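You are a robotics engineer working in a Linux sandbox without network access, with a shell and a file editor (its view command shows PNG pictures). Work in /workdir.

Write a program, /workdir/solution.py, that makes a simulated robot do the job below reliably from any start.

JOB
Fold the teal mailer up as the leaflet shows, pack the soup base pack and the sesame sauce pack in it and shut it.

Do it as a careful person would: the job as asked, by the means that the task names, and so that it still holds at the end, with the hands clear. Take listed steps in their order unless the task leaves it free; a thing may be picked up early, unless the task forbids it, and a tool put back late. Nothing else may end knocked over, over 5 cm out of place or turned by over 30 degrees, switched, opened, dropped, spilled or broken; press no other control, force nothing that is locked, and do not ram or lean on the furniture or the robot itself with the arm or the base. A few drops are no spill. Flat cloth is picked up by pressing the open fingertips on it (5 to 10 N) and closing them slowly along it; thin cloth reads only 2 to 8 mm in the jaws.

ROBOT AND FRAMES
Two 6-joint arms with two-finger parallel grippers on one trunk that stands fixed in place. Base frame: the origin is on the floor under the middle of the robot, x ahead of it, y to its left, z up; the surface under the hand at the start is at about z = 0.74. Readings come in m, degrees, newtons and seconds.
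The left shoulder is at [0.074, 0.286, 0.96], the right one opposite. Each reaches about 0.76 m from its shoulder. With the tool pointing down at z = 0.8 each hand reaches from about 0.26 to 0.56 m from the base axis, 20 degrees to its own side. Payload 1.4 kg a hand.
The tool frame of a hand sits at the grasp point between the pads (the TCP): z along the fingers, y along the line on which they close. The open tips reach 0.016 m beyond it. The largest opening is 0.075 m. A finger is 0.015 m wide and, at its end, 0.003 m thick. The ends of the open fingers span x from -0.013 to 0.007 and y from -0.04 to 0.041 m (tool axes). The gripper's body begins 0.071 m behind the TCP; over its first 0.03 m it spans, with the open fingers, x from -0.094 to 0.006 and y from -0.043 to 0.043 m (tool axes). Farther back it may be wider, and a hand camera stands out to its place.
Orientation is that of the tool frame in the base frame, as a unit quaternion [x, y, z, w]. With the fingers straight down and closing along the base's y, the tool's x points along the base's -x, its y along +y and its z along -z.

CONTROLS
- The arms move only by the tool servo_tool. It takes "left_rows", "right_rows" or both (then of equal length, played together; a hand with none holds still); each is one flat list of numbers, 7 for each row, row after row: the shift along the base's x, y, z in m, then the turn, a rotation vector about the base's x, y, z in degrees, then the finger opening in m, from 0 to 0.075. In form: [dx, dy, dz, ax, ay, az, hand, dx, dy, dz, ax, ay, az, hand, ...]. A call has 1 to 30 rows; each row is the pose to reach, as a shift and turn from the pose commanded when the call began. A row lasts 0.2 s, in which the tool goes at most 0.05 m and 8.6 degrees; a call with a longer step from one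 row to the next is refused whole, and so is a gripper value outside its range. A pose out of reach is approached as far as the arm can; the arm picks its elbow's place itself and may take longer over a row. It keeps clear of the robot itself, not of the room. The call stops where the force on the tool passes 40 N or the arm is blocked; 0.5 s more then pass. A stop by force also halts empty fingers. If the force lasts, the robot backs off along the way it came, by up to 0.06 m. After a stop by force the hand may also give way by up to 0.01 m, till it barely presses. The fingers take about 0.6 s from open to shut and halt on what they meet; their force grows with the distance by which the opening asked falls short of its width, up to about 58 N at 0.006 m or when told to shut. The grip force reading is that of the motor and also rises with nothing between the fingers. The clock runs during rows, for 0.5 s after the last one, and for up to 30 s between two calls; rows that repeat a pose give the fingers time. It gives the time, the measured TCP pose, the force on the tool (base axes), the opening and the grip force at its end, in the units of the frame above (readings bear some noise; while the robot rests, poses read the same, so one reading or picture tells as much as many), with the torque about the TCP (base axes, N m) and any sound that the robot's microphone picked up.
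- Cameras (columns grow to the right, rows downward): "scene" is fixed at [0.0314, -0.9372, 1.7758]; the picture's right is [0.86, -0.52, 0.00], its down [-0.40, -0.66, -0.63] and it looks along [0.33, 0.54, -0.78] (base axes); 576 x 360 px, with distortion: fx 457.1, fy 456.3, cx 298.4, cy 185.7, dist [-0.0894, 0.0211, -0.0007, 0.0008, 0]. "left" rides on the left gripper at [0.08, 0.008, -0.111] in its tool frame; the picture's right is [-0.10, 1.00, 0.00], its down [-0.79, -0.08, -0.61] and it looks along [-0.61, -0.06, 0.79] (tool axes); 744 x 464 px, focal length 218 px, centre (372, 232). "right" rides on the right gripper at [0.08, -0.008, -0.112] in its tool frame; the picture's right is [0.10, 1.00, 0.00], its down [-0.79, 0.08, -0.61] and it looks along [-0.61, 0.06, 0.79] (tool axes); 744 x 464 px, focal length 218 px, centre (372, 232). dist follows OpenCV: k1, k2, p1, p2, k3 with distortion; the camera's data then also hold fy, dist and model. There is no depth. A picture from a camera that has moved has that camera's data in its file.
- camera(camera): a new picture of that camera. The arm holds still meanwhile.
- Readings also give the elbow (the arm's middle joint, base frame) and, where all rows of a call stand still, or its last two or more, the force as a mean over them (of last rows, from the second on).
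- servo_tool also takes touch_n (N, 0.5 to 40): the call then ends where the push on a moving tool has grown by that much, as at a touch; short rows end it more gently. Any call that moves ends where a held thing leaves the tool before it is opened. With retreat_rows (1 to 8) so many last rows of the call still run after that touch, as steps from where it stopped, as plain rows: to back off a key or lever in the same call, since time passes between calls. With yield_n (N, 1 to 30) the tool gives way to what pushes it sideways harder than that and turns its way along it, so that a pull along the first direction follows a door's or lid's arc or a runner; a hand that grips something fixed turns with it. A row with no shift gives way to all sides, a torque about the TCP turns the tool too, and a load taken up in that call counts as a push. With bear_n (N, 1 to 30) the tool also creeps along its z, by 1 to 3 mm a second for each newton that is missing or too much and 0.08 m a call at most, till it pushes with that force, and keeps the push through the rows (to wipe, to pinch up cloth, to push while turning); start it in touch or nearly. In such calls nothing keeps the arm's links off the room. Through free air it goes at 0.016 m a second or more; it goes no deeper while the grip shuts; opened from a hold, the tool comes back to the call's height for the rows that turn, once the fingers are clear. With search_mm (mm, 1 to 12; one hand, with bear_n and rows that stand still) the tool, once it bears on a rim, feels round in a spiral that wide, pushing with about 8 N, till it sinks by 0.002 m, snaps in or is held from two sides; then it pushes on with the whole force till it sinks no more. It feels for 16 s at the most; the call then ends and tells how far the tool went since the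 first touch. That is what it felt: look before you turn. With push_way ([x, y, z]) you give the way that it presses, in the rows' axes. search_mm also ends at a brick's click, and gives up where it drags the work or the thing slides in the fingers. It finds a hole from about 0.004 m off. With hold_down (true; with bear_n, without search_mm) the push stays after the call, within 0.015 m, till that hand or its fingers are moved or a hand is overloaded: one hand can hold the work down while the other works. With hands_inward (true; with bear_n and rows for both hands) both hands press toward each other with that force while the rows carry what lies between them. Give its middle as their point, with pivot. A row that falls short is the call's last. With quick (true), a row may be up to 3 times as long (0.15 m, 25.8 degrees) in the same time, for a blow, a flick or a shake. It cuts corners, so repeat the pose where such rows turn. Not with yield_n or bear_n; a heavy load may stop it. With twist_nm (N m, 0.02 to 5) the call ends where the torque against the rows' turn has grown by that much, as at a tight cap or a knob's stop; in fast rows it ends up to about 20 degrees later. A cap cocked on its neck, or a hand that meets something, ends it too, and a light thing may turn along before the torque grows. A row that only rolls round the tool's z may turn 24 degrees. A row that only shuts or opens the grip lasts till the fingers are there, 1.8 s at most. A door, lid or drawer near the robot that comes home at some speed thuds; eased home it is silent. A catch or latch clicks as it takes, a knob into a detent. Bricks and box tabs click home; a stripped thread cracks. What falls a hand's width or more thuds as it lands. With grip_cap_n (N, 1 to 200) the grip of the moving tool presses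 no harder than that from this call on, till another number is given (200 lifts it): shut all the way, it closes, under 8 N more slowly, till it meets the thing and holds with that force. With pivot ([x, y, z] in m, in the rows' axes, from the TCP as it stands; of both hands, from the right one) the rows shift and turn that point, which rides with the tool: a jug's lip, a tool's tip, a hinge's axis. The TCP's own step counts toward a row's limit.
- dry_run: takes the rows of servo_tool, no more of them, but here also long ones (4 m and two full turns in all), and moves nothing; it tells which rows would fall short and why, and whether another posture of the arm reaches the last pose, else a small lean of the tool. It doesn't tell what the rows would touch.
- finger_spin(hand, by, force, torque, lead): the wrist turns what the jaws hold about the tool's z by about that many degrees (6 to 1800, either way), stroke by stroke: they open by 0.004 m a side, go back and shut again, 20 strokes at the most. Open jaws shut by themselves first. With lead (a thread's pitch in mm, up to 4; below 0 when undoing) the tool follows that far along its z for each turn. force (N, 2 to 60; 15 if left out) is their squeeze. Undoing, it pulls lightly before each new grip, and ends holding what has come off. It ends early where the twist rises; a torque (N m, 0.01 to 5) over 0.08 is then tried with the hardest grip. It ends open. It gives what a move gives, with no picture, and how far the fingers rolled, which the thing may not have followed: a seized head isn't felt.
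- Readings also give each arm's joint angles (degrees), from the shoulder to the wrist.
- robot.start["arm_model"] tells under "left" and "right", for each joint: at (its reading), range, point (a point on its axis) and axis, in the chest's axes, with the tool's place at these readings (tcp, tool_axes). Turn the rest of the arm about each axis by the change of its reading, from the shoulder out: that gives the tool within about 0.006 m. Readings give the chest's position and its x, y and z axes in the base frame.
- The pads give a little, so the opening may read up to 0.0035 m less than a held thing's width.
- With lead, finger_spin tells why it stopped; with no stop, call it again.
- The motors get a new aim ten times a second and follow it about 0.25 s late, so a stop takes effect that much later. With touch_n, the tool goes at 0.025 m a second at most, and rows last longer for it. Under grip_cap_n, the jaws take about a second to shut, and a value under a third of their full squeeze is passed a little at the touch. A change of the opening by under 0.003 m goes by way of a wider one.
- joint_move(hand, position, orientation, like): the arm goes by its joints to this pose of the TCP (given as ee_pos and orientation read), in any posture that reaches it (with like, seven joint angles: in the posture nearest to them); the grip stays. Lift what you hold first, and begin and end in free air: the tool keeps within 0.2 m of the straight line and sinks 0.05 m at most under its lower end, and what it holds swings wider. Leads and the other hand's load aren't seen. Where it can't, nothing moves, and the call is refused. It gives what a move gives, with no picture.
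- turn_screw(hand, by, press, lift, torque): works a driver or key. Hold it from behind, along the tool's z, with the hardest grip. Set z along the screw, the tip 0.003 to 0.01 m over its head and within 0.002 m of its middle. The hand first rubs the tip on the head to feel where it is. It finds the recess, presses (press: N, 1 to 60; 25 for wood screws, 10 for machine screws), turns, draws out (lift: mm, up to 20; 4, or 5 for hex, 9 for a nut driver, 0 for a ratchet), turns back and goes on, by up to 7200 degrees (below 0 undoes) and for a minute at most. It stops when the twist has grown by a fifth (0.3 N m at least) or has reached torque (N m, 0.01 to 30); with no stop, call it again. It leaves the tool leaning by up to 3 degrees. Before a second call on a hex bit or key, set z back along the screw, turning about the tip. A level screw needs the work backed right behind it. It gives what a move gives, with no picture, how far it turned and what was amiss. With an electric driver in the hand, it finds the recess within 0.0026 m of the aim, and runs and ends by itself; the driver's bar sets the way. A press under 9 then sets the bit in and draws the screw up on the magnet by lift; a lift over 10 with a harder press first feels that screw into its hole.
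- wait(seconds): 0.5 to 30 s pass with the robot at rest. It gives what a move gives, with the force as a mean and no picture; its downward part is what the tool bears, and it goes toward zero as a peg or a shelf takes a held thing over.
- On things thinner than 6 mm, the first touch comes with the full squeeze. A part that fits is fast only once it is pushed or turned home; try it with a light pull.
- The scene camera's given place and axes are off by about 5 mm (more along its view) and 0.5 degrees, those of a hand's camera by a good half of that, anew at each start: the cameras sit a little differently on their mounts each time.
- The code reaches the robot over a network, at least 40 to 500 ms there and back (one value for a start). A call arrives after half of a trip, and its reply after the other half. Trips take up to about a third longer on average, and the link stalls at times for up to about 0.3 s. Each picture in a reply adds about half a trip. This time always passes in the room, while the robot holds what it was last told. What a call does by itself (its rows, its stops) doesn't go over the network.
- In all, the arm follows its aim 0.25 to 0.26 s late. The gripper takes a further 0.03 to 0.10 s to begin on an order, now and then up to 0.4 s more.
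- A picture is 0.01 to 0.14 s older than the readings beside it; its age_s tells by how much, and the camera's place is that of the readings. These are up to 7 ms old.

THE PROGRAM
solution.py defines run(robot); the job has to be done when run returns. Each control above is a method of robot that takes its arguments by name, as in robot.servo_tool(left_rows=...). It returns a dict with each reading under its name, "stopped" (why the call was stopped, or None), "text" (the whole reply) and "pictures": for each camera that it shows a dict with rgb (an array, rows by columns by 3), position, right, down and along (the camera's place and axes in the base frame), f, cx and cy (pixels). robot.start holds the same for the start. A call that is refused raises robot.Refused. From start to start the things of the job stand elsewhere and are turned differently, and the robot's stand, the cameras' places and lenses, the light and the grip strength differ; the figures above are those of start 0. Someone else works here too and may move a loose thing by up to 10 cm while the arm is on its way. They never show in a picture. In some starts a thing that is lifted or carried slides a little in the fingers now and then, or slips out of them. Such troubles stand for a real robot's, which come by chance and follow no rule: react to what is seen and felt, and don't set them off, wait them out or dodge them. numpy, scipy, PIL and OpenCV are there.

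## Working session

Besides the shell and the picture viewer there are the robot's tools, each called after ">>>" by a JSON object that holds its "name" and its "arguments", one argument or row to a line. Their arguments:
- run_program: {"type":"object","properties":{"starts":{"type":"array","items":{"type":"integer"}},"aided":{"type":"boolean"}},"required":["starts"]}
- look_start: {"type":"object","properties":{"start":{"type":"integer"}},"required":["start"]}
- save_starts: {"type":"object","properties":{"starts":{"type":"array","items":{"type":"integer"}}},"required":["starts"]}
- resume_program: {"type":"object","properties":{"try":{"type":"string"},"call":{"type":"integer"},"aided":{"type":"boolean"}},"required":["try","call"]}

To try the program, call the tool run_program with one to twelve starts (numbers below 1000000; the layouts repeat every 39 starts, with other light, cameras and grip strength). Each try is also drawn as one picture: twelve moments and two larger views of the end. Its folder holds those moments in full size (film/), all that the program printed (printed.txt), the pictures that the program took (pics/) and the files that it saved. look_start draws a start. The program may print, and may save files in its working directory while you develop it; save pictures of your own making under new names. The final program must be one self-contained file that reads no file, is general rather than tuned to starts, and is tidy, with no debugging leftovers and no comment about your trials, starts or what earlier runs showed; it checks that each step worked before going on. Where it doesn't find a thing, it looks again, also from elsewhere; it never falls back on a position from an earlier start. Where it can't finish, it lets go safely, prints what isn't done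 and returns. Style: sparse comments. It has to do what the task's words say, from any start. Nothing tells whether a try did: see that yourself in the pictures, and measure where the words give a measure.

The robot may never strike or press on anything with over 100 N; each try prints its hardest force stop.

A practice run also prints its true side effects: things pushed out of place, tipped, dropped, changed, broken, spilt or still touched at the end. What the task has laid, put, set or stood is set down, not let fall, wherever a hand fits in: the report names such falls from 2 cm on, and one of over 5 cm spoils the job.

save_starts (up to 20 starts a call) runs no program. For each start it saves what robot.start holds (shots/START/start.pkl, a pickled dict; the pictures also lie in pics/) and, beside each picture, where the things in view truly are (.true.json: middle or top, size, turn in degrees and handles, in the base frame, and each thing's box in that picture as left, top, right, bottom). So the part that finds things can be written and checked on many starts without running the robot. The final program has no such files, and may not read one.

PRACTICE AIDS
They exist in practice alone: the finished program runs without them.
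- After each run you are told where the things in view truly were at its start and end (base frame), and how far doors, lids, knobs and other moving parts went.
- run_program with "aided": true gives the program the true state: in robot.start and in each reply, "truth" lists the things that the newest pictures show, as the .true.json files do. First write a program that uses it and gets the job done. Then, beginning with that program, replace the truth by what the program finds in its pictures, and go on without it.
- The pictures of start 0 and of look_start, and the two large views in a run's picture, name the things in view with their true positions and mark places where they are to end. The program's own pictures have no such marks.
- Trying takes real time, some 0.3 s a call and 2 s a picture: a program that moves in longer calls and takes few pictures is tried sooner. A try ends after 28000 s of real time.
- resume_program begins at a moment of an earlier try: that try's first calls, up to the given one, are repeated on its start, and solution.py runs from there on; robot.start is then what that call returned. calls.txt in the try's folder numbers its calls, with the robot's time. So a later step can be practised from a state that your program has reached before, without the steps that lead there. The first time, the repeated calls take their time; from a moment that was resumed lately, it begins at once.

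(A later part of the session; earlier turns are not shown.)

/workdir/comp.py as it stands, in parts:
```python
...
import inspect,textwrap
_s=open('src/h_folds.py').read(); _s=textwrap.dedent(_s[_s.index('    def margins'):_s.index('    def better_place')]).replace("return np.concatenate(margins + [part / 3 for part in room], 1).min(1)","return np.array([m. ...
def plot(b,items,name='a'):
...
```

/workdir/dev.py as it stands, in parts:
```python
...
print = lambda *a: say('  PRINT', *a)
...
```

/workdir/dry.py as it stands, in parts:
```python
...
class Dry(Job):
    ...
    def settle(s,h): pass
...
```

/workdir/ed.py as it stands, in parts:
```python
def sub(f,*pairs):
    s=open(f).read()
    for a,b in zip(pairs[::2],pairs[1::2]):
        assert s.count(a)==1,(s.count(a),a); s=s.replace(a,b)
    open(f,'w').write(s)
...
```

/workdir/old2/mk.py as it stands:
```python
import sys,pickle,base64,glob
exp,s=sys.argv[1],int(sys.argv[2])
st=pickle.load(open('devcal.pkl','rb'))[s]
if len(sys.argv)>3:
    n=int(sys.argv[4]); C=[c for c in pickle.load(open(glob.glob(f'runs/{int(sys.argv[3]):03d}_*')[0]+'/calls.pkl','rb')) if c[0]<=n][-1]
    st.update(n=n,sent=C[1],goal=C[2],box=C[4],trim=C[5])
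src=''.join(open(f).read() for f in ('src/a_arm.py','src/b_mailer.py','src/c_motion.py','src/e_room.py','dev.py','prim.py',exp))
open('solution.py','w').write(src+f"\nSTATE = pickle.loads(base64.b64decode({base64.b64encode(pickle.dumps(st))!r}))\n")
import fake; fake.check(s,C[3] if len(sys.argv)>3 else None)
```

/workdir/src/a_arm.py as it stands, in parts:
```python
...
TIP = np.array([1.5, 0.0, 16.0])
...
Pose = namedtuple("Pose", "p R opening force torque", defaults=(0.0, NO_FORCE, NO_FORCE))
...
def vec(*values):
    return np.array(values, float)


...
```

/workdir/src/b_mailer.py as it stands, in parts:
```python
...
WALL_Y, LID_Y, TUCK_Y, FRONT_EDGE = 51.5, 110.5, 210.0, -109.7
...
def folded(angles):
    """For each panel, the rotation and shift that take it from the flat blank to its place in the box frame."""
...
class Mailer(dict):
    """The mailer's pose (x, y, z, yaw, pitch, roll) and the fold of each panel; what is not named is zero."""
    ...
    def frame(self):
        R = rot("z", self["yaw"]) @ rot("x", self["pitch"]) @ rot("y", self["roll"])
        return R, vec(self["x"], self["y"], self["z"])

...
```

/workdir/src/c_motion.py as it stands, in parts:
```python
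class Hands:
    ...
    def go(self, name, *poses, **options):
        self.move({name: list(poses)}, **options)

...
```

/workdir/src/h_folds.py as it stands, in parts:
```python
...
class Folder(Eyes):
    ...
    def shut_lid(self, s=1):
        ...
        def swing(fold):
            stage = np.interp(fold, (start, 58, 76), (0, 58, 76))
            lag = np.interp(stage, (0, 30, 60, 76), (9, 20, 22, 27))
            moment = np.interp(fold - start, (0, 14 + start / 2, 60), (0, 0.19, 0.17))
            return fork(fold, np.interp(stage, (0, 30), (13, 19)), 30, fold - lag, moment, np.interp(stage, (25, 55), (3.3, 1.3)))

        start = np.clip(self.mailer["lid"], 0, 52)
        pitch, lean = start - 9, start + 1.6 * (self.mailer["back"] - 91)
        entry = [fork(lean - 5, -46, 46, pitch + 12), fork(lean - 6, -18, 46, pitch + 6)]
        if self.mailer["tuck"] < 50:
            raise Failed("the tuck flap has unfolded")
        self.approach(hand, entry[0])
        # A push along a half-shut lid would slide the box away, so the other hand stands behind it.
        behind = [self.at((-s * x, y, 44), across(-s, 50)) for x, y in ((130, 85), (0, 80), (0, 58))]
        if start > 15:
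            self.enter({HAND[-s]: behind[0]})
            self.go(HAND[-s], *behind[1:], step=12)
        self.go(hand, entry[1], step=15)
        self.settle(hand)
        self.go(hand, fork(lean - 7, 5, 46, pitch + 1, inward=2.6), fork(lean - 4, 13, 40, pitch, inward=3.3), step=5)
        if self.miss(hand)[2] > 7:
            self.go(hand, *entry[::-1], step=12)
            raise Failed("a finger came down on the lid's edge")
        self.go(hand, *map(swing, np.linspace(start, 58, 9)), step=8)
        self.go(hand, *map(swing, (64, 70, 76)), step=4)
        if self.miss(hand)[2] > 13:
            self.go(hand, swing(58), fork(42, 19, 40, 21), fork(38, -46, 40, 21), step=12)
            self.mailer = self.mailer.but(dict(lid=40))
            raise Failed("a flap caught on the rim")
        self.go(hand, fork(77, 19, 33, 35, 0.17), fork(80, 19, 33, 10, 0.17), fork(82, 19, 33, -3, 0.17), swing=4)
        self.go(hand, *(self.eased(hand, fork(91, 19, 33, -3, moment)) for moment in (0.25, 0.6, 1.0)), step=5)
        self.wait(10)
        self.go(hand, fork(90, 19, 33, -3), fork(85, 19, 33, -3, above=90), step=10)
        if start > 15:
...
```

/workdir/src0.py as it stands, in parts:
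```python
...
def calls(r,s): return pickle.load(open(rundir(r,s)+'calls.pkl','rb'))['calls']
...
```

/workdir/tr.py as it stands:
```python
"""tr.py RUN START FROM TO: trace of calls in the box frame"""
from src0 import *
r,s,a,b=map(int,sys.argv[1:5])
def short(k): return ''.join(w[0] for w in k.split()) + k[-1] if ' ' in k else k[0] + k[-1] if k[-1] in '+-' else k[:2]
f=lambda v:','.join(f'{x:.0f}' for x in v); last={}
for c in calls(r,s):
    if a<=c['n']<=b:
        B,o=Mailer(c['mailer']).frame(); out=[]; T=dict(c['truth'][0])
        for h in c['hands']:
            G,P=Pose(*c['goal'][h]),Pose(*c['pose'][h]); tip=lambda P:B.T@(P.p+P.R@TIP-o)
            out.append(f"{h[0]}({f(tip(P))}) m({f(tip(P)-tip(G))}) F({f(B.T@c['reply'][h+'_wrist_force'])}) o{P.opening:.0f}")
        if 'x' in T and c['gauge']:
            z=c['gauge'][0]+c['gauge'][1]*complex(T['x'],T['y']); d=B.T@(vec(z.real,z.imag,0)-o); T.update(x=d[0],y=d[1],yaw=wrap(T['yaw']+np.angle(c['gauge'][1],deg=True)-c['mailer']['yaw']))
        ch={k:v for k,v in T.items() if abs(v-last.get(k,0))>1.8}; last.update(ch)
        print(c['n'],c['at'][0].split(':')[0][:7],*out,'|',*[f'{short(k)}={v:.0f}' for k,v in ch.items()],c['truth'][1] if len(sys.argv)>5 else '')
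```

```bash
cd /workdir; cat src/a_arm.py src/f_eyes.py
```

```text
"""Folds a roll-end mailer with two arms, packs two packs in it and shuts it.

Lengths are in mm and angles in degrees. The world frame is the base frame lowered to the table top.
The box frame sits under the middle of the box's floor: x to its right side, y toward its lid, z up.
"""
import re
from collections import namedtuple
from contextlib import suppress
from functools import partial
from itertools import product

import cv2
import numpy as np
from scipy.optimize import least_squares
from scipy.spatial import ConvexHull
from scipy.spatial.transform import Rotation

TABLE = np.array([0.0, 0.0, 740.0])
SIDE = {"left": 1, "right": -1}
HAND = {1: "right", -1: "left"}
OTHER = {"left": "right", "right": "left"}
DOWN = np.diag([-1.0, 1.0, -1.0])
WIDE = 75.0
SHELF = 165.0  # front edge of the plate that carries the arms
TIP = np.array([1.5, 0.0, 16.0])
NO_FORCE = np.zeros(3)

# A pose of the tool, its opening, and the force and torque that the fingertips are to put on what they touch.
Pose = namedtuple("Pose", "p R opening force torque", defaults=(0.0, NO_FORCE, NO_FORCE))


class Failed(Exception):
    """A step could not be done."""


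def vec(*values):
    return np.array(values, float)


def unit(v):
    v = np.asarray(v, float)
    return v / (np.linalg.norm(v, axis=-1, keepdims=True) + 1e-12)


def sin(deg):
    return np.sin(np.radians(deg))


def cos(deg):
    return np.cos(np.radians(deg))


def heading(v):
    return np.degrees(np.arctan2(v[1], v[0]))


def spin(deg):
    return np.exp(1j * np.radians(deg))


def flatten(points):
    """Points of the table are complex numbers x + iy."""
    return points[..., 0] + 1j * points[..., 1]


def raised(z, height):
    return np.stack(np.broadcast_arrays(np.real(z), np.imag(z), height), -1)


SHELF_EDGE = raised(SHELF + 1j * np.arange(-330, 331, 20), vec(65, 100, 135)[:, None]).reshape(-1, 3)


def wrap(deg, period=360.0):
    return (deg + period / 2) % period - period / 2


def rot(axis, deg):
    i, j = {"x": (1, 2), "y": (2, 0), "z": (0, 1)}[axis]
    R = np.eye(3)
    R[i, i] = R[j, j] = cos(deg)
    R[j, i] = sin(deg)
    R[i, j] = -R[j, i]
    return R


def turn(rotvec):
    return cv2.Rodrigues(np.radians(np.asarray(rotvec, float)))[0]


def rotvec(R):
    return Rotation.from_matrix(R).as_rotvec(degrees=True)


def block(middle, half):
    return vec(*middle) + vec(*half) * [(x, y, z) for x in (-1, 1) for y in (-1, 1) for z in (-1, 1)]


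def facing(along, camera):
    """The tool's orientation with its fingers along one direction and its camera toward another."""
    z, y = unit(along), unit(np.cross(along, camera))
    return np.array([np.cross(y, z), y, z]).T


def tip_at(point, R, opening=0.0, force=NO_FORCE):
    return Pose(vec(*point) - R @ TIP, R, opening, vec(*force))


def backed(pose, distance):
    return pose._replace(p=pose.p - distance * pose.R[:, 2])


def blend(a, b, t):
    return Pose(*(x + t * (y - x) for x, y in zip(a, b)))._replace(R=turn(t * rotvec(b.R @ a.R.T)) @ a.R)


def stride(a, b, step, swing):
    """How many steps of this length and turn lie between two poses."""
    return max(np.linalg.norm(b.p - a.p) / step, np.linalg.norm(rotvec(b.R @ a.R.T)) / swing)


class Arm:
    """Kinematics of one arm, and the errors between its readings and its true pose."""

    LIMITS = vec((-148, 173), (-88, 118), (22, 175), (-88, 88), (2, 178), (-118, 118))
    UPPER, FORE, BEND, DROP = 264.0, np.hypot(245, 60), heading((245, 60)), 74.0
    HAND = vec(44, 0, 166.3)
    STIFFNESS = vec(80, 80, 80, 10, 10, 10)
    MASSES = ((1, 1.47, (0, 0, 130)), (2, 0.98, (-54, 0, 122)), (3, 0.47, (6, 0, -57)),
              (4, 0.4, (0, 0, 0)), (5, 0.6, (-10, 0, -70)))
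    SAG = vec(0.04, 0.04, 0.16, 0.35, 0.85, 0.85)
    # Spread of the errors: joint zeros, sag, the arm's seat (shift, tilt), the camera's seat (shift, turn).
    SPREAD = np.r_[2, 2, 2, 4, 2, 3, 0.04, 0.08, 0.2, 0.2, 6, 6, 5, 0.5, 0.7, 2, 2, 2, 0.2, 0.2, 0.2]

    def __init__(self, name):
        self.name, self.side = name, SIDE[name]
        self.seat = vec(60, 300 * self.side, 220)
        self.errors = np.zeros(len(self.SPREAD))
        self.mount = vec(80, 7.85 * self.side, -111.6), rot("z", 180 + 5.65 * self.side) @ rot("y", 37.73) @ rot("z", -90)

    def chain(self, q):
        s = self.side
        links = ((2, -s, 0, self.seat), (1, 1, 0, (20, 0, 0)), (1, 1, 0, (0, 0, self.UPPER)),
                 (1, 1, 180, (-60, 0, 245)), (0, s, 90, (0, 0, -self.DROP)), (2, s, 0, (0, 0, 0)))
        p, R, points, axes, frames = np.zeros(3), np.eye(3), [], [], []
        for angle, (axis, sign, zero, offset) in zip(q, links):
            p = p + R @ offset
            R = R @ rot("xyz"[axis], sign * (angle - zero))
            points.append(p)
            axes.append(sign * R[:, axis])
            frames.append(R)
        R = R @ DOWN
        return p + R @ self.HAND, R, np.array(points), np.array(axes), frames

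    def solve(self, p, R):
        """Joint angles at which the tool reads as this pose; if it is too far, the elbow passes its limit."""
        wrist = p - R @ self.HAND - self.seat
        out, M = flatten(wrist), R @ DOWN
        x_axis, y_axis, z_axis = (flatten(M[..., k]) * np.abs(out) / out for k in range(3))
        pitch, roll = heading((M[..., 2, 2], z_axis.real)), heading((y_axis.imag, x_axis.imag))
        lean = -np.degrees(np.arcsin(np.clip(z_axis.imag, -1, 1)))
        r, z = np.abs(out) - 20 + self.DROP * sin(pitch), wrist[..., 2] + self.DROP * cos(pitch)
        c = (r * r + z * z - self.UPPER ** 2 - self.FORE ** 2) / (2 * self.UPPER * self.FORE)
        fold = np.degrees(np.arccos(np.clip(c, -1, 0.99))) - 100 * np.maximum(c - 0.99, 0)
        shoulder = heading((z, r)) - heading((self.UPPER + self.FORE * cos(fold), self.FORE * sin(fold)))
        elbow = fold + self.BEND
        return np.stack([-self.side * np.angle(out, deg=True), shoulder, elbow, 180 + pitch - shoulder - elbow,
                         90 + self.side * lean, self.side * roll], -1)

    def slack(self, q):
        return np.minimum(q - self.LIMITS[:, 0], self.LIMITS[:, 1] - q).min(-1)

    def limited(self, q):
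        inside = np.clip(q, *self.LIMITS.T)
        inside[1] -= (inside[2] - q[2]) / 2
        return inside

    def torques(self, q, force, torque):
        p, R, points, axes, _ = self.chain(q)
        return np.cross(axes, p + R @ TIP - points) @ force / 1000 + axes @ torque

    def weight(self, q):
        _, _, points, axes, frames = self.chain(q)
        torques = np.zeros(6)
        for k, mass, centre in self.MASSES:
            arm = (points[k] + frames[k] @ centre - points)[:k + 1]
            torques[:k + 1] -= 0.00981 * mass * (axes[:k + 1, 0] * arm[:, 1] - axes[:k + 1, 1] * arm[:, 0])
        return torques

    def tool(self, q, push=None, errors=None):
        """True pose of the tool at these joint readings."""
        e = self.errors if errors is None else errors
        load = self.weight(q) - (self.torques(q, *push) if np.any(push) else 0)
        p, R = self.chain(q + e[:6] + (self.SAG + np.r_[0, e[6:10], 0]) * load)[:2]
        tilt = turn((e[13], e[14], 0))
        return self.seat + e[10:13] + tilt @ (p - self.seat), tilt @ R

    def camera(self, q, push=None, errors=None):
        e = self.errors if errors is None else errors
        p, R = self.tool(q, push, e)
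        return p + R @ (self.mount[0] + e[15:18]), R @ turn(e[18:21]) @ self.mount[1]

    def joints(self, pose):
        """Joint readings at which the tool truly has this pose."""
        p, R = pose.p, pose.R
        for _ in range(3):
            q = self.solve(p, R)
            (read_p, read_R), (true_p, true_R) = self.chain(q)[:2], self.tool(q, pose[3:])
            p, R = pose.p + read_p - true_p, pose.R @ true_R.T @ read_R
        return self.solve(p, R)

    def aim(self, pose):
        """Joint command that brings the soft arm to this pose while it pushes with the pose's force."""
        q = self.joints(pose)
        return q + np.degrees(self.torques(q, *pose[3:]) / self.STIFFNESS)

    def parts(self, pose):
        """Corners of convex blocks that hold the camera, the gripper, the wrist, the fingers and the arm's links."""
        _, _, joints, _, frames = self.chain(self.solve(pose.p, pose.R))
        half = pose.opening / 2
        blade = vec(*((x, half + y, z) for z, back, thick in ((16, -4, 3), (-52, -78, 25))
                      for x in (7, back) for y in (0, thick)))
        hand = [block((88, 8 * self.side, -122), (22, 22, 22)), block((-44, 0, -70), (51, max(46, half + 26), 22)),
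                block((-44, 0, -145), (40, 40, 55)), blade, blade * (1, -1, 1)]
        cube = block((0, 0, 0), (45, 45, 45))
        links = [np.r_[a + cube @ frame.T, b + cube @ frame.T] for a, b, frame in zip(joints[1:4], joints[2:], frames[1:])]
        return [pose.p + part @ pose.R.T for part in hand] + links

    def clearance(self, pose, points, floor=0.0):
        """How far the hand and arm keep from these points and above this level."""
        parts = self.parts(pose)
        planes = (ConvexHull(part).equations for part in parts)
        return min(np.concatenate(parts)[:, 2].min() - floor, *((e[:, :3] @ points.T + e[:, 3:]).max(0).min() for e in planes))

    def sweep(self, a, b):
        """Poses from a to b that keep the fingertips on a line and turn the wrist's joints evenly."""
        qa, qb = self.solve(a.p, a.R), self.solve(b.p, b.R)
        wide = np.linalg.norm(rotvec(b.R @ a.R.T)) > 25
        poses = []
        for t in np.linspace(0, 1, int(np.abs(qb - qa).max() / 13) + 2)[1:-1] if wide else ():
            q, tip = qa + t * (qb - qa), (1 - t) * (a.p + a.R @ TIP) + t * (b.p + b.R @ TIP)
            R = even = self.chain(q)[1]
            for _ in range(3):
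                R = rot("z", self.side * (q[0] - self.solve(tip - R @ TIP, R)[0])) @ even
            poses.append(blend(a, b, t)._replace(p=tip - R @ TIP, R=R))
        return poses + [b]


class Eyes(Hands):
    """Takes pictures, calibrates the arms on the flat blank and keeps track of the mailer."""

    # Where both hands look at the mailer from: ahead of it, to its side, height, lean and pitch.
    LOOKOUTS = ((-20, 190, 150, 50, 0), (-50, 125, 225, 22, 8), (-80, 180, 110, 60, 25), (30, 160, 200, 35, 0))

    def __init__(self, robot):
        super().__init__(robot)
        self.tracker, self.mailer = Tracker(), Mailer()
        self.rounds, self.views, self.random = [], [], np.random.default_rng(0)

    def view(self, name):
        self.come_to_rest()
        picture = self.robot.camera(camera=name)["pictures"][name]
        if name in SIDE:
            pose = self.arms[name].camera(self.angles(name), self.goal[name][3:])
        else:
            pose = 1000 * vec(*picture["position"]) - TABLE, vec(*(picture[k] for k in ("right", "down", "along"))).T
        return View(picture, pose, [part for hand, arm in self.arms.items()
                                    for part in arm.parts(self.pose(hand))[hand == name:]])

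    def obstacles(self):
        return np.concatenate([SHELF_EDGE, *(dots(mailer.polygons()) for mailer in self.mailer.stances())])

    def route(self, name, end):
        """The shortest of some ways to a pose on which the hand keeps clear of everything."""
        arm, start, obstacles = self.arms[name], Pose(*self.goal[name][:3]), self.obstacles()
        ends = [(pose, arm.clearance(pose, obstacles) - 3) for pose in (start, end)]

        def margin(pose):
            need = min(22, *(room + stride(pose, near, 5, 2) for near, room in ends))
            return min(arm.clearance(pose, obstacles) - need, 3 * arm.slack(arm.solve(pose.p, pose.R)) + 9)

        def detours(pose):
            shifts = vec((0, 0, 70), (0, 80, 30), (-70, 30, 30), (0, 40, 130), (0, 170, 50), (-90, 120, 50))
            return [[]] + [[pose._replace(p=pose.p + shift * (1, SIDE[name], 1))] for shift in shifts]

        ways = sorted((first + second + [end] for first, second in product(detours(start), detours(end))),
                      key=lambda way: sum(stride(a, b, 45, 8) for a, b in zip([start] + way, way)))
        return next((way for least, way in product((0, -10, -25), ways)
                     if all(margin(pose) > least for pose in self.plan({name: way}, 35, 14)[name])), [end])

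    def enter(self, poses):
        """Takes hands to new poses through free air."""
        self.trim.update(dict.fromkeys(poses, np.zeros(3)))
        far = [name for name, pose in poses.items() if stride(self.goal[name], pose, 50, 20) > 1]
        self.move({name: self.route(name, pose) for name, pose in poses.items()}, 42, 7.8, rest=1)
        for name in far:
            self.anchor(name)

    def parked(self, name, aside=0.0):
        s = SIDE[name]
        return tip_at(self.arms[name].seat + rot("z", s * aside) @ (230, 90 * s, -30), rot("z", s * (aside - 50)) @ DOWN, WIDE)

    def park(self, *names):
        self.enter({name: self.parked(name) for name in names})

    def approach(self, name, pose):
        """Takes one hand to a pose, and the other out of its way."""
        aside = np.interp(-SIDE[name] * pose.p[1], (90, 190), (0, 38))
        self.enter({name: pose, OTHER[name]: self.parked(OTHER[name], aside)})

    def survey(self, shift=0.0):
        """Views of the whole table."""
        views = []
        for x, y, z, tilt in ((280, 230, 220, -5), (330, 150, 250, 20)):
            self.enter({name: tip_at((x, y * s - 60 + shift, z), rot("y", -tilt) @ DOWN, WIDE)
                        for name, s in SIDE.items()})
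            views += [self.view(name) for name in SIDE]
        self.park(*SIDE)
        return views + [self.view("scene")]

    def look(self, ranges, pairs=2):
        """Finds the mailer's pose and its folds. Those in ranges may have changed by much."""
        x, y = np.clip((self.mailer["x"], self.mailer["y"]), (340, -100), (420, 50))
        views = []
        for ahead, out, height, lean, pitch in self.LOOKOUTS:
            with suppress(Failed):
                self.enter({name: tip_at((max(x + ahead, 300), y + s * out, height),
                                         rot("y", -pitch) @ rot("x", -s * lean) @ DOWN, WIDE)
                            for name, s in SIDE.items()})
            views += [self.view(name) for name in SIDE]
            if len(views) >= 2 * pairs:
                fit, agreement = self.tracker.fit(views, self.mailer, ranges, wide=len(views) > 2 * pairs)
                if agreement > 0.6:
                    break
        if agreement < 0.45:
            raise Failed("the mailer is not to be made out")
        self.mailer, self.views = fit, views

    def viewpoints(self, name, count):
        """Poses with very different wrist angles from which the hand's camera sees the blank."""
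        arm, random, (B, origin) = self.arms[name], self.random, self.mailer.frame()
        middle, far = origin + B @ (0, 45, 0), np.concatenate(self.mailer.polygons())[:, 0].max()
        poses, angles = [], []
        for _ in range(1500):
            tilt, lean, roll, distance = random.uniform((-30, -50, -105, 230), (60, 50, 105, 350))
            R = rot("z", heading(middle - arm.seat)) @ rot("y", -tilt) @ rot("x", lean) @ rot("z", roll) @ DOWN
            p = middle - R @ (distance * vec(-sin(17), 0, cos(17)) + arm.mount[0]) + random.uniform(-35, 35, 3)
            q = arm.solve(p, R)
            if arm.slack(q) > 12:
                body = np.concatenate(arm.parts(Pose(p, R, WIDE))[:5])
                if body[:, 2].min() > 65 and 185 < body[:, 0].min() and body[:, 0].max() < far:
                    poses.append(Pose(p, R, WIDE))
                    angles.append(q * (1, 1, 1, 1, 1, 0.6))
        gaps, chosen = np.full(len(poses), np.inf), []
        for _ in range(min(count, len(poses))):
            chosen.append(gaps.argmax())
            gaps = np.minimum(gaps, np.linalg.norm(angles - angles[chosen[-1]], axis=1))
        return [poses[k] for k in sorted(chosen, key=lambda k: angles[k][5])]

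    def sight_blank(self, name):
        """The pose of the hand's camera in the box frame, or None if the picture does not show it well."""
        view = self.view(name)
        guess = self.tracker.climb([view], self.mailer, 24)
        spreads = dict(x=30, y=30, z=20, yaw=8, pitch=5, roll=5)
        fit, agreement = self.tracker.refine([view], guess, spreads, (20, 14, 9, 6, 4, 2.5, 2.5), shading=0)
        B, origin = fit.frame()
        return (B.T @ (view.p - origin), B.T @ view.R) if agreement > 0.55 else None

    def adjust(self, rounds):
        """Fits the arms' errors and the blank's pose in each round. Returns the errors and each sighting's misfit."""
        size = 2 * len(Arm.SPREAD)

        def errors(x):
            return dict(zip(SIDE, x[:size].reshape(2, -1) * Arm.SPREAD))

        def misfits(x):
            rows = []
            for (blank, sightings), shift in zip(rounds, x[size:].reshape(-1, 3) * (30, 30, 5)):
                B, origin = blank.plus(("x", "y", "yaw"), shift).frame()
                for name, q, (seen_p, seen_R) in sightings:
                    p, R = self.arms[name].camera(q, errors=errors(x)[name])
                    rows.append(np.r_[p - origin - B @ seen_p + 150 * (R - B @ seen_R)[:, 2],
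                                      4 * rotvec(R @ (B @ seen_R).T)])
            return np.array(rows)

        start = np.r_[np.ravel([arm.errors / Arm.SPREAD for arm in self.arms.values()]), np.zeros(3 * len(rounds))]
        x = least_squares(lambda x: np.r_[misfits(x).ravel() / 0.6, x], start, max_nfev=3, x_scale=100).x
        return errors(x), np.linalg.norm(misfits(x), axis=1)

    def calibrate(self, count=10):
        sightings = []
        for name in SIDE:
            for pose in self.viewpoints(name, count):
                try:
                    self.approach(name, pose)
                except Failed:
                    continue
                seen = self.sight_blank(name)
                if seen:
                    sightings.append((name, self.angles(name), seen))
            self.park(name)
        for _ in range(4):
            if min([name for name, *_ in sightings].count(name) for name in SIDE) < count / 2:
                break
            rounds = self.rounds + [(self.mailer, sightings)]
            errors, misfits = self.adjust(rounds)
            misfits = misfits[-len(sightings):]
            if misfits.max() < 3.5:
                self.rounds = rounds
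                for name, arm in self.arms.items():
                    arm.errors = errors[name]
                return
            del sightings[misfits.argmax()]
        raise Failed("the sightings of the blank do not agree")
```

```bash
cd /workdir; cat > lidstat.py <<'E'
from src0 import *
for r in map(int,sys.argv[1:]):
  for d in sorted(glob.glob(f'runs/{r:03d}_*')):
    s=int(d.split('start')[1])
    try: C=calls(r,s)
    except Exception: continue
    L=[c for c in C if c['at'][0].startswith('shut_lid') and c['hands']==['right'] or (c['at'][0].startswith('shut_lid') and 'right' in c['hands'])]
    stops=0; out=[]
    for c in L:
        B,o=Mailer(c['mailer']).frame(); T=c['truth'][0]
        G,P=Pose(*c['goal']['right']),Pose(*c['pose']['right']); tip=lambda P:B.T@(P.p+P.R@TIP-o)
        if c['reply']['stopped']: stops+=1; continue
        g=tip(G); m=tip(P)-g
        if abs(g[2]-96)<3.5 and G.opening==30 and 'lid' in T and T['lid']>50:
            F=folded(T); e=F['tuck'][0]@vec(0,261.5,0)+F['tuck'][1]; w=F['front'][0]@vec(0,FRONT_EDGE,3)+F['front'][1]
            z=c['gauge'][0]+c['gauge'][1]*complex(T['x'],T['y']); dd=B.T@(vec(z.real,z.imag,0)-o)
            out.append(f"st{stops} l0={c['mailer'].get('lid',0):.0f} rad{m@(0,-.85,.53):.1f} tan{m@(0,-.53,-.85):.1f} o{P.opening:.0f} dy{dd[1]:.0f} li{T['lid']:.0f} tu{T['tuck']:.0f} fr{T['front']:.0f} gap{e[1]-w[1]:.0f}"); stops=0
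    print(r,s,' | '.join(out))
E
python3 lidstat.py 73 75 76 77 79
```

```text
73 0 
73 11 
73 15 
73 17 
73 19 
73 21 
73 27 
73 3 
73 33 
73 38 
73 6 
73 9 
75 41 st0 l0=0 rad-0.4 tan2.1 o30 dy20 li68 tu74 fr82 gap167 | st0 l0=49 rad-1.5 tan3.9 o30 dy16 li77 tu32 fr82 gap-38 | st0 l0=49 rad-2.4 tan5.0 o30 dy15 li78 tu30 fr84 gap-40
75 42 st0 l0=-0 rad-0.8 tan3.7 o30 dy0 li61 tu109 fr82 gap11
75 47 st0 l0=0 rad1.5 tan4.0 o30 dy-0 li60 tu106 fr84 gap6
75 53 st0 l0=0 rad-0.5 tan7.8 o28 dy-0 li64 tu108 fr84 gap8
75 56 
75 60 st0 l0=4 rad-0.3 tan7.3 o30 dy20 li70 tu72 fr82 gap161 | st0 l0=36 rad-0.4 tan11.6 o30 dy18 li72 tu72 fr84 gap157
75 64 
75 65 
75 66 st0 l0=5 rad-2.0 tan2.1 o30 dy-0 li60 tu111 fr84 gap11
75 69 
75 74 st0 l0=0 rad1.7 tan4.0 o30 dy18 li68 tu73 fr84 gap164 | st0 l0=38 rad-0.8 tan10.1 o30 dy20 li72 tu73 fr84 gap-18 | st0 l0=38 rad-2.5 tan13.9 o30 dy21 li74 tu73 fr85 gap149
75 75 st0 l0=0 rad-2.2 tan-10.4 o31 dy23 li62 tu74 fr84 gap178 | st0 l0=35 rad-2.5 tan8.8 o30 dy21 li71 tu73 fr85 gap-20 | st0 l0=50 rad-3.4 tan6.1 o30 dy34 li73 tu38 fr83 gap180
76 40 st0 l0=0 rad-0.5 tan2.5 o30 dy-1 li60 tu110 fr84 gap10
76 43 st0 l0=0 rad-1.5 tan1.6 o28 dy-3 li59 tu119 fr84 gap18
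76 44 st0 l0=0 rad0.5 tan2.5 o30 dy-1 li60 tu109 fr84 gap9 | st1 l0=40 rad0.8 tan9.6 o30 dy6 li68 tu83 fr84 gap-12 | st0 l0=53 rad0.7 tan5.0 o30 dy5 li64 tu91 fr91 gap-14
76 46 st0 l0=0 rad0.0 tan2.9 o30 dy0 li60 tu108 fr84 gap9
76 49 st0 l0=0 rad0.2 tan4.5 o30 dy-0 li61 tu107 fr84 gap7
76 51 st1 l0=0 rad1.5 tan10.1 o33 dy-3 li64 tu105 fr84 gap6 | st0 l0=42 rad0.6 tan-0.6 o30 dy6 li60 tu93 fr84 gap-4 | st0 l0=41 rad1.2 tan14.0 o30 dy4 li71 tu78 fr83 gap-13
76 52 st0 l0=0 rad-0.9 tan3.7 o30 dy-1 li60 tu111 fr84 gap11 | st0 l0=39 rad2.0 tan0.5 o30 dy4 li60 tu94 fr83 gap-3 | st0 l0=39 rad2.6 tan0.8 o30 dy3 li62 tu91 fr82 gap-4
76 55 
76 57 st0 l0=0 rad0.3 tan3.9 o30 dy-1 li62 tu109 fr84 gap9
76 58 st1 l0=0 rad2.0 tan8.6 o32 dy-9 li61 tu116 fr84 gap15
76 59 st0 l0=0 rad1.3 tan0.8 o30 dy-1 li59 tu108 fr84 gap8
76 76 
77 115 st1 l0=0 rad1.4 tan9.5 o30 dy-1 li65 tu104 fr84 gap4 | st0 l0=39 rad-0.2 tan3.8 o30 dy3 li62 tu101 fr84 gap3
77 45 
77 61 st0 l0=0 rad-1.3 tan3.4 o30 dy-1 li61 tu111 fr84 gap11
77 62 st0 l0=0 rad-0.1 tan2.8 o30 dy-1 li60 tu110 fr84 gap10 | st1 l0=42 rad0.9 tan1.8 o30 dy2 li60 tu102 fr84 gap3
77 63 st0 l0=0 rad-1.4 tan3.8 o30 dy-0 li61 tu109 fr84 gap9 | st0 l0=39 rad0.8 tan7.0 o30 dy1 li63 tu102 fr83 gap3
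77 67 st0 l0=0 rad0.2 tan2.9 o30 dy-2 li60 tu113 fr83 gap13
77 68 
77 70 st0 l0=-0 rad-0.8 tan2.2 o30 dy-0 li61 tu109 fr82 gap11
77 71 st0 l0=0 rad-1.0 tan1.9 o30 dy-1 li60 tu110 fr83 gap10 | st2 l0=43 rad-0.3 tan3.3 o30 dy2 li61 tu102 fr83 gap4
77 73 st0 l0=0 rad-1.1 tan3.0 o30 dy-0 li60 tu112 fr84 gap12
77 94 st0 l0=0 rad-1.2 tan2.2 o30 dy-1 li60 tu111 fr84 gap11 | st0 l0=39 rad-0.4 tan1.4 o30 dy1 li60 tu106 fr84 gap6
77 95 st1 l0=0 rad1.4 tan10.8 o30 dy0 li66 tu100 fr84 gap2 | st0 l0=40 rad1.7 tan4.1 o30 dy2 li62 tu102 fr84 gap3
79 117 st0 l0=0 rad1.4 tan1.7 o30 dy-1 li59 tu107 fr84 gap7
79 120 st0 l0=0 rad-2.5 tan2.6 o29 dy-0 li60 tu114 fr84 gap14
79 123 st0 l0=0 rad-1.1 tan4.8 o28 dy-0 li62 tu113 fr84 gap13
79 126 st0 l0=0 rad-0.6 tan3.5 o30 dy1 li62 tu104 fr84 gap5
79 128 st0 l0=0 rad-1.4 tan3.9 o30 dy-1 li60 tu112 fr84 gap12
79 131 st1 l0=0 rad2.7 tan11.6 o30 dy2 li68 tu85 fr85 gap-11 | st0 l0=52 rad0.8 tan1.2 o30 dy3 li61 tu99 fr91 gap-7 | st0 l0=52 rad0.6 tan-1.0 o30 dy3 li58 tu103 fr91 gap-4
79 132 st0 l0=0 rad-0.6 tan3.7 o30 dy-0 li60 tu110 fr84 gap9
79 138 st0 l0=0 rad0.3 tan3.1 o30 dy-2 li60 tu110 fr84 gap10
79 144 st0 l0=0 rad-0.8 tan2.2 o30 dy-1 li60 tu112 fr84 gap12
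79 146 st1 l0=0 rad0.4 tan2.1 o30 dy-3 li58 tu115 fr84 gap14
79 150 st1 l0=0 rad-0.7 tan8.8 o30 dy-1 li65 tu106 fr84 gap7
79 155 st0 l0=0 rad-1.2 tan4.4 o28 dy1 li62 tu110 fr84 gap10
```

```bash
cd /workdir; cat mk.py ed.py faults.py; grep -n "^60[0-9]\|^62[0-9]\|^63[0-9]\|^66[0-9]" runs/079_start131/calls.txt | head -5; head -5 runs/079_start131/calls.txt; wc -l runs/079_start131/calls.txt
```

```text
"""mk.py [key=value ...] [from=RUN:CALL] [x=file] | final"""
import sys,glob,pickle,zlib,base64
src=''.join(open(f).read() for f in sorted(glob.glob('src/*.py')))
if sys.argv[1:]!=['final']:
    opt=dict(a.split('=') for a in sys.argv[1:]); state='{}'
    if 'from' in opt:
        r,n=opt.pop('from').split(':'); d=glob.glob(f'runs/{r}*')[0] if '_' not in r else 'runs/'+r.replace('_','_start')
        S=[s for s in pickle.load(open(d+'/calls.pkl','rb'))['snaps'] if pickle.loads(s)['n']==int(n)][0]
        state=f"pickle.loads(zlib.decompress(base64.b64decode({base64.b64encode(zlib.compress(S))!r})))"; print(d,n)
    extra=open(opt.pop('x')).read() if 'x' in opt else ''
    src+=open('dev.py').read()+extra+f"\nOPT = { {k:int(v) for k,v in opt.items()} }\nSTATE = {state}\n"
open('solution.py','w').write(src); exec(compile(src,'solution.py','exec'),{})
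def sub(f,*pairs):
    s=open(f).read()
    for a,b in zip(pairs[::2],pairs[1::2]):
        assert s.count(a)==1,(s.count(a),a); s=s.replace(a,b)
    open(f,'w').write(s)
def cut(f,a,b,new):
    s=open(f).read(); i=s.index(a); j=s.index(b,i+1) if b else len(s); open(f,'w').write(s[:i]+new+s[j:])

def fault(s): return round(s.robot.start['left_ee_pos'][0] * 1e4) % 7
_miss = Job.miss
def miss(s, name):
    import sys; f = sys._getframe(1)
    if fault(s) in (1, 2, 3) and f.f_code.co_name == 'shut_lid' and s.goal[name].p[2] < 110 and 'B' not in COUNT:
        COUNT['B'] = 1; say('  FAULT lid', _miss(s, name).round()); return vec(0, 0, 20)
    return _miss(s, name)
Dev.miss = miss
600:600 1144.6 s camera
601:601 1144.7 s camera
602:602 1146.7 s servo_tool
603:603 1147.7 s wait
604:604 1147.8 s camera
1 2.2 s servo_tool
2 3.3 s wait
3 3.4 s camera
4 3.6 s camera
5 5.3 s servo_tool
670 runs/079_start131/calls.txt
```

```bash
cd /workdir; python3 - <<'E'
from ed import *
sub('src/h_folds.py',
"lag = np.interp(stage, (0, 30, 60, 76), (9, 20, 22, 27))","lag = np.interp(stage, (0, 30, 58, 70, 76), (9, 17, 14, 25, 27))",
"""        self.go(hand, *map(swing, np.linspace(start, 58, 9)), step=8)
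        self.go(hand, *map(swing, (64, 70, 76)), step=4)
""","""        self.go(hand, *map(swing, np.linspace(start, max(50, start + 4), 8)), step=8)
        self.settle(hand)
        self.go(hand, *map(swing, (58, 64, 70, 76)), step=4)
""")
E
python3 mk.py tries=3 from=079_131:626
```

```text
runs/079_start131 626
```

>>> {"name": "resume_program", "arguments": {
  "try": "079_start131",
  "call": 626,
  "aided": true
}}

```text
start 131: the program ran to its end; ended at 1293 s after 49 calls; force stops 0; side effects: none; picture: runs/080_start131/film.png
truly, at the start (base frame, m): teal mailer middle [0.342, -0.126, 0.741], turned -67.0 degrees; soup base pack middle [0.349, 0.14, 0.748], turned -9.0 degrees; teal mailer inside top [0.345, -0.124, 0.743], turned -67.0 degrees; sesame sauce pack middle [0.649, 0.102, 0.748], turned 94.0 degrees; teal mailer right front ear middle [0.31, -0.256, 0.741], turned to -0.0 degrees (shut 90.0, open 0.0); teal mailer right outer wall middle [0.387, -0.235, 0.741], turned to -0.0 degrees (shut 90.0, open 0.0); teal mailer front wall middle [0.267, -0.157, 0.741], turned to 0.0 degrees (shut 90.0, open 0.0); teal mailer right wall top middle [0.4, -0.265, 0.741], turned to -0.0 degrees (shut 90.0, open 0.0); teal mailer right inner wall middle [0.413, -0.294, 0.741], turned to -0.0 degrees (shut 90.0, open 0.0); teal mailer right back ear middle [0.457, -0.194, 0.741], turned to 0.0 degrees (shut 90.0, open 0.0); teal mailer back wall middle [0.416, -0.094, 0.741], turned to -0.0 degrees (shut 90.0, open 0.0); teal mailer left front ear middle [0.227, -0.058, 0.741], turned to -0.0 degrees (shut 90.0, open 0.0); teal mailer left outer wall middle [0.296, -0.017, 0.741], turned to -0.0 degrees (shut 90.0,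 open 0.0); teal mailer right lid wing middle [0.528, -0.154, 0.741], turned to 0.0 degrees (shut 90.0, open 0.0); teal mailer lid middle [0.489, -0.064, 0.741], turned to -0.0 degrees (shut 90.0, open 0.0); teal mailer left back ear middle [0.373, 0.004, 0.741], turned to 0.0 degrees (shut 90.0, open 0.0)
truly, at the end (base frame, m): teal mailer right wall top middle [0.433, -0.113, 0.801], turned to 79.9 degrees (shut 90.0, open 0.0); teal mailer left wall top middle [0.436, 0.058, 0.801], turned to 78.9 degrees (shut 90.0, open 0.0); teal mailer right lid wing middle [0.434, -0.104, 0.777], turned to 90.8 degrees (shut 90.0, open 0.0); teal mailer left lid wing middle [0.437, 0.05, 0.777], turned to 89.0 degrees (shut 90.0, open 0.0); teal mailer right inner wall middle [0.433, -0.109, 0.773], turned to 99.3 degrees (shut 90.0, open 0.0); teal mailer right outer wall middle [0.433, -0.116, 0.771], turned to 89.6 degrees (shut 90.0, open 0.0); teal mailer left inner wall middle [0.436, 0.054, 0.773], turned to 100.2 degrees (shut 90.0, open 0.0); teal mailer left outer wall middle [0.436, 0.061, 0.771], turned to 89.6 degrees (shut 90.0, open 0.0); teal mailer lid middle [0.435, -0.028, 0.798], turned to 91.7 degrees (shut 90.0, open 0.0); teal mailer front wall middle [0.382, -0.027, 0.771], turned to 89.5 degrees (shut 90.0, open 0.0); teal mailer tuck flap middle [0.385, -0.027, 0.77], turned to 87.8 degrees (shut 90.0, open 0.0); teal mailer back wall middle [0.485, -0.028, 0.771], turned to 90.9 degrees (shut 90.0, open 0.0); leaflet middle [0.782, -0.179, 0.873], turned -88.0 degrees
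truly, parts that move: teal mailer right front ear turns from 90 (shut) to 0 (open) degrees: -0 at the start, -8.4 to 145.8 on the way, 89.5 at the end; teal mailer right outer wall turns from 90 (shut) to 0 (open) degrees: -0 at the start, -0 to 90.4 on the way, 89.6 at the end; teal mailer front wall turns from 90 (shut) to 0 (open) degrees: 0 at the start, 0 to 140.5 on the way, 89.5 at the end; teal mailer right wall top turns from 90 (shut) to 0 (open) degrees: -0 at the start, -0.1 to 94.4 on the way, 79.9 at the end; teal mailer right inner wall turns from 90 (shut) to 0 (open) degrees: -0 at the start, -0 to 105.6 on the way, 99.3 at the end; teal mailer right back ear turns from 90 (shut) to 0 (open) degrees: 0 at the start, -1 to 147.6 on the way, 89.5 at the end; teal mailer back wall turns from 90 (shut) to 0 (open) degrees: -0 at the start, -0 to 91.3 on the way, 90.9 at the end; teal mailer left front ear turns from 90 (shut) to 0 (open) degrees: -0 at the start, -8.4 to 145.9 on the way, 89.5 at the end
```

```bash
cd /workdir; ./ll 080; python3 tr.py 80 131 626 680 | cut -c1-200
```

```text
== runs/080_start131
626 t1195 shut_lid  
  PRINT Trying to shut the lid: a flap caught on the rim
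639 t1222 back_off  
  look0 651 (423,-32,-92) err(1.6,0.2,-0.4) fr=91 ba=93 li=51 tu=72 w+=91 w-=88 q 0.72 
651 t1237 shut_lid  
  look1 675 (428,-31,-92) err(1.3,-1.2,-0.1) fr=89 ba=90 li=93 tu=82 w+=110(91) w-=83(89) q 0.79 
DONE 675 time 1292.7 cpu 8
627 enter r(2,-74,134) m(-1,0,-1) F(-1,-0,0) o46 l(-414,-166,193) m(2,2,3) F(1,0,-0) o74 | tu=58 li=53 fr=91 w+=91 w-=88 t+=80 fe+=90 t-=79 fe-=90 i+=99 o+=90 i-=100 
628 enter l(-130,87,46) m(-0,2,2) F(1,-3,-0) o0 | be-=90 o-=90 
629 shut_li l(0,57,41) m(0,-1,-3) F(0,6,-2) o0 | ba=91 be+=90 
630 shut_li r(2,-54,120) m(-1,-1,0) F(2,-3,2) o46 | tu=64 
631 settle r(2,-53,120) m(-1,0,-0) F(0,0,-2) o46 | 
632 settle r(3,-53,119) m(-0,0,-1) F(-0,-1,-1) o46 | 
633 shut_li r(8,-33,97) m(5,-2,-5) F(1,-2,-0) o40 | x=2 tu=98 li=56 
634 shut_li r(8,-29,97) m(5,-1,1) F(-3,-3,4) o30 | y=4 tu=102 li=59 
635 settle r(7,-27,97) m(4,1,-0) F(3,-5,4) o30 | 
636 settle r(6,-28,96) m(3,0,-0) F(3,-4,5) o30 | y=6 
637 settle r(6,-27,97) m(3,1,0) F(4,-5,3) o30 | 
638 shut_li r(-4,-26,97) m(-7,12,27) F(4,-6,12) o30 | x=-6 y=11 
639 shut_li r(-4,-57,164) m(-7,2,-4) F(-1,1,-0) o40 | y=8 li=52 tu=72 
640 back_of l(-2,62,40) m(-2,4,-4) F(0,3,-2) o30 | x=-4 y=4 
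641 back_of l(-53,58,86) m(1,0,-3) F(0,3,-2) o30 | x=-6 y=0 ya=3 
642 back_of r(-4,-57,165) m(-7,2,-3) F(1,-0,0) o70 | 
643 back_of r(22,-80,226) m(-7,2,-3) F(-2,2,0) o70 | 
644 enter l(-186,-39,149) m(1,-2,-1) F(-0,2,-0) o75 r(191,-5,150) m(-0,-1,0) F(-1,-1,0) o74 | 
648 enter l(-120,-62,222) m(0,-1,-3) F(-0,1,-1) o75 r(128,-40,224) m(-1,-1,-1) F(1,4,1) o74 | 
652 enter r(3,-71,139) m(-0,1,1) F(2,-1,1) o46 l(-416,-149,192) m(0,1,2) F(0,1,0) o75 | x=0 ya=0 
653 enter l(-130,85,46) m(0,-0,2) F(0,-5,0) o0 | y=-2 
654 shut_li l(-1,57,42) m(-1,-1,-2) F(2,9,-3) o0 | 
655 shut_li r(2,-52,124) m(-1,-0,1) F(2,-2,1) o46 | 
656 settle r(2,-51,124) m(-1,0,1) F(-0,-1,1) o46 | 
657 shut_li r(7,-32,97) m(4,-2,-7) F(2,-2,0) o40 | y=1 tu=99 li=56 
658 shut_li r(7,-29,97) m(4,-2,-2) F(1,-3,2) o30 | tu=104 li=58 
659 settle r(7,-28,96) m(4,-1,-2) F(2,-3,3) o30 | y=3 
660 settle r(6,-28,97) m(3,-1,-2) F(3,-3,2) o30 | 
661 settle r(6,-27,97) m(3,0,-2) F(2,-3,2) o30 | 
662 shut_li r(-1,-32,76) m(-4,6,6) F(0,0,4) o30 | x=-2 y=7 li=74 
663 shut_li r(-0,-46,78) m(-3,1,4) F(0,-2,2) o33 | y=4 tu=98 li=80 
664 shut_li r(-2,-46,63) m(-5,2,0) F(-1,1,10) o33 | tu=88 li=92 
666 shut_li r(-4,-44,161) m(-7,3,1) F(-0,0,-1) o33 | 
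667 shut_li l(-130,84,44) m(0,-1,-0) F(0,0,1) o0 | 
668 enter l(-188,-30,149) m(1,0,-1) F(-0,2,-0) o75 r(190,-15,153) m(-0,0,3) F(1,0,0) o75 | 
672 enter l(-122,-59,224) m(0,-1,-1) F(-0,1,-0) o75 r(127,-48,223) m(-0,0,-2) F(-0,1,0) o75 | 
```

```bash
cd /workdir; python3 - <<'E'
from ed import *
sub('src/h_folds.py',"(0, 80), (0, 58))]","(0, 80), (0, 52))]")
E
python3 mk.py tries=1 from=079_131:626
```

```text
runs/079_start131 626
```

>>> {"name": "resume_program", "arguments": {
  "try": "079_start131",
  "call": 626,
  "aided": true
}}

```text
start 131: the program ran to its end; ended at 1250 s after 26 calls; force stops 0; side effects: none; picture: runs/081_start131/film.png
truly, at the start (base frame, m): teal mailer middle [0.342, -0.126, 0.741], turned -67.0 degrees; soup base pack middle [0.349, 0.14, 0.748], turned -9.0 degrees; teal mailer inside top [0.345, -0.124, 0.743], turned -67.0 degrees; sesame sauce pack middle [0.649, 0.102, 0.748], turned 94.0 degrees; teal mailer right front ear middle [0.31, -0.256, 0.741], turned to -0.0 degrees (shut 90.0, open 0.0); teal mailer right outer wall middle [0.387, -0.235, 0.741], turned to -0.0 degrees (shut 90.0, open 0.0); teal mailer front wall middle [0.267, -0.157, 0.741], turned to 0.0 degrees (shut 90.0, open 0.0); teal mailer right wall top middle [0.4, -0.265, 0.741], turned to -0.0 degrees (shut 90.0, open 0.0); teal mailer right inner wall middle [0.413, -0.294, 0.741], turned to -0.0 degrees (shut 90.0, open 0.0); teal mailer right back ear middle [0.457, -0.194, 0.741], turned to 0.0 degrees (shut 90.0, open 0.0); teal mailer back wall middle [0.416, -0.094, 0.741], turned to -0.0 degrees (shut 90.0, open 0.0); teal mailer left front ear middle [0.227, -0.058, 0.741], turned to -0.0 degrees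 (shut 90.0, open 0.0); teal mailer left outer wall middle [0.296, -0.017, 0.741], turned to -0.0 degrees (shut 90.0, open 0.0); teal mailer right lid wing middle [0.528, -0.154, 0.741], turned to 0.0 degrees (shut 90.0, open 0.0); teal mailer lid middle [0.489, -0.064, 0.741], turned to -0.0 degrees (shut 90.0, open 0.0); teal mailer left back ear middle [0.373, 0.004, 0.741], turned to 0.0 degrees (shut 90.0, open 0.0)
truly, at the end (base frame, m): teal mailer right wall top middle [0.424, -0.122, 0.801], turned to 79.9 degrees (shut 90.0, open 0.0); teal mailer left wall top middle [0.43, 0.048, 0.801], turned to 78.9 degrees (shut 90.0, open 0.0); teal mailer right lid wing middle [0.426, -0.114, 0.777], turned to 90.9 degrees (shut 90.0, open 0.0); teal mailer left lid wing middle [0.431, 0.04, 0.777], turned to 89.0 degrees (shut 90.0, open 0.0); teal mailer right inner wall middle [0.424, -0.119, 0.773], turned to 99.2 degrees (shut 90.0, open 0.0); teal mailer right outer wall middle [0.424, -0.126, 0.771], turned to 89.6 degrees (shut 90.0, open 0.0); teal mailer left inner wall middle [0.43, 0.044, 0.773], turned to 100.3 degrees (shut 90.0, open 0.0); teal mailer left outer wall middle [0.43, 0.051, 0.771], turned to 89.6 degrees (shut 90.0, open 0.0); teal mailer lid middle [0.428, -0.037, 0.798], turned to 91.7 degrees (shut 90.0, open 0.0); teal mailer front wall middle [0.375, -0.035, 0.771], turned to 89.4 degrees (shut 90.0, open 0.0); teal mailer tuck flap middle [0.378, -0.035, 0.77], turned to 87.9 degrees (shut 90.0, open 0.0); teal mailer back wall middle [0.478, -0.039, 0.771], turned to 91.0 degrees (shut 90.0, open 0.0); leaflet middle [0.782, -0.179, 0.873], turned -88.0 degrees
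truly, parts that move: teal mailer right front ear turns from 90 (shut) to 0 (open) degrees: -0 at the start, -0 to -0 on the way, -0 at the end; teal mailer right outer wall turns from 90 (shut) to 0 (open) degrees: -0 at the start, -0 to 89.6 on the way, 89.6 at the end; teal mailer front wall turns from 90 (shut) to 0 (open) degrees: 0 at the start, 0 to 91.3 on the way, 89.4 at the end; teal mailer right wall top turns from 90 (shut) to 0 (open) degrees: -0 at the start, -0 to 80 on the way, 79.9 at the end; teal mailer right inner wall turns from 90 (shut) to 0 (open) degrees: -0 at the start, -0 to 99.2 on the way, 99.2 at the end; teal mailer right back ear turns from 90 (shut) to 0 (open) degrees: 0 at the start, 0 to 0 on the way, 0 at the end; teal mailer back wall turns from 90 (shut) to 0 (open) degrees: -0 at the start, -0 to 91 on the way, 91 at the end; teal mailer left front ear turns from 90 (shut) to 0 (open) degrees: -0 at the start, -0 to -0 on the way, -0 at the end
```

```bash
cd /workdir; ./ll 081; python3 tr.py 81 131 626 680 | cut -c1-200
```

```text
== runs/081_start131
626 t1195 shut_lid  
  look0 652 (421,-39,-93) err(1.6,-0.1,-0.1) fr=89 ba=93 li=84(92) tu=89 w+=106(91) w-=90 q 0.80 
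DONE 652 time 1249.7 cpu 4
627 enter r(3,-73,134) m(-0,1,-1) F(0,-0,1) o46 l(-414,-166,193) m(2,1,3) F(0,0,-0) o74 | tu=58 li=53 fr=91 w+=91 w-=88 t+=80 t-=79 o+=90 o-=90 
628 enter l(-130,89,48) m(-0,4,4) F(-1,8,-2) o0 | 
629 shut_li l(-0,54,41) m(-0,2,-3) F(1,5,-1) o0 | y=-3 
630 shut_li r(1,-54,120) m(-2,-1,-0) F(-1,1,-3) o46 | tu=67 
631 settle r(2,-53,120) m(-1,-0,-0) F(-3,1,-1) o46 | 
632 settle r(4,-52,120) m(1,1,0) F(-1,-0,-1) o46 | 
633 settle r(3,-53,120) m(-0,-0,-0) F(-1,-0,-0) o46 | 
634 shut_li r(6,-35,97) m(3,-3,-5) F(0,-3,0) o41 | tu=102 
635 shut_li r(7,-31,97) m(4,-3,-0) F(1,-2,4) o30 | y=0 ya=2 tu=107 li=58 
636 settle r(7,-30,93) m(4,-2,-4) F(3,-5,2) o30 | li=61 
637 settle r(7,-29,93) m(4,-1,-3) F(2,-4,0) o30 | 
638 settle r(6,-29,94) m(3,-1,-3) F(3,-4,2) o30 | 
639 shut_li r(3,-35,68) m(-0,3,-1) F(0,-1,2) o30 | tu=104 li=79 
640 shut_li r(-2,-45,79) m(-5,2,4) F(2,-3,1) o33 | tu=99 
641 shut_li r(-3,-45,63) m(-6,3,0) F(-2,0,11) o33 | tu=88 li=92 
643 shut_li r(-4,-41,162) m(-7,6,1) F(-0,0,-1) o33 | fr=89 
644 shut_li l(-130,86,47) m(-0,1,3) F(1,-3,2) o0 | 
645 enter l(-185,-37,149) m(2,-0,-1) F(-1,2,1) o75 r(190,-3,151) m(-1,1,1) F(0,0,2) o75 | 
649 enter l(-120,-61,222) m(0,-0,-3) F(0,0,-0) o75 r(127,-41,225) m(-2,-1,-0) F(-0,-1,-2) o75 | i+=99 i-=100 
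```

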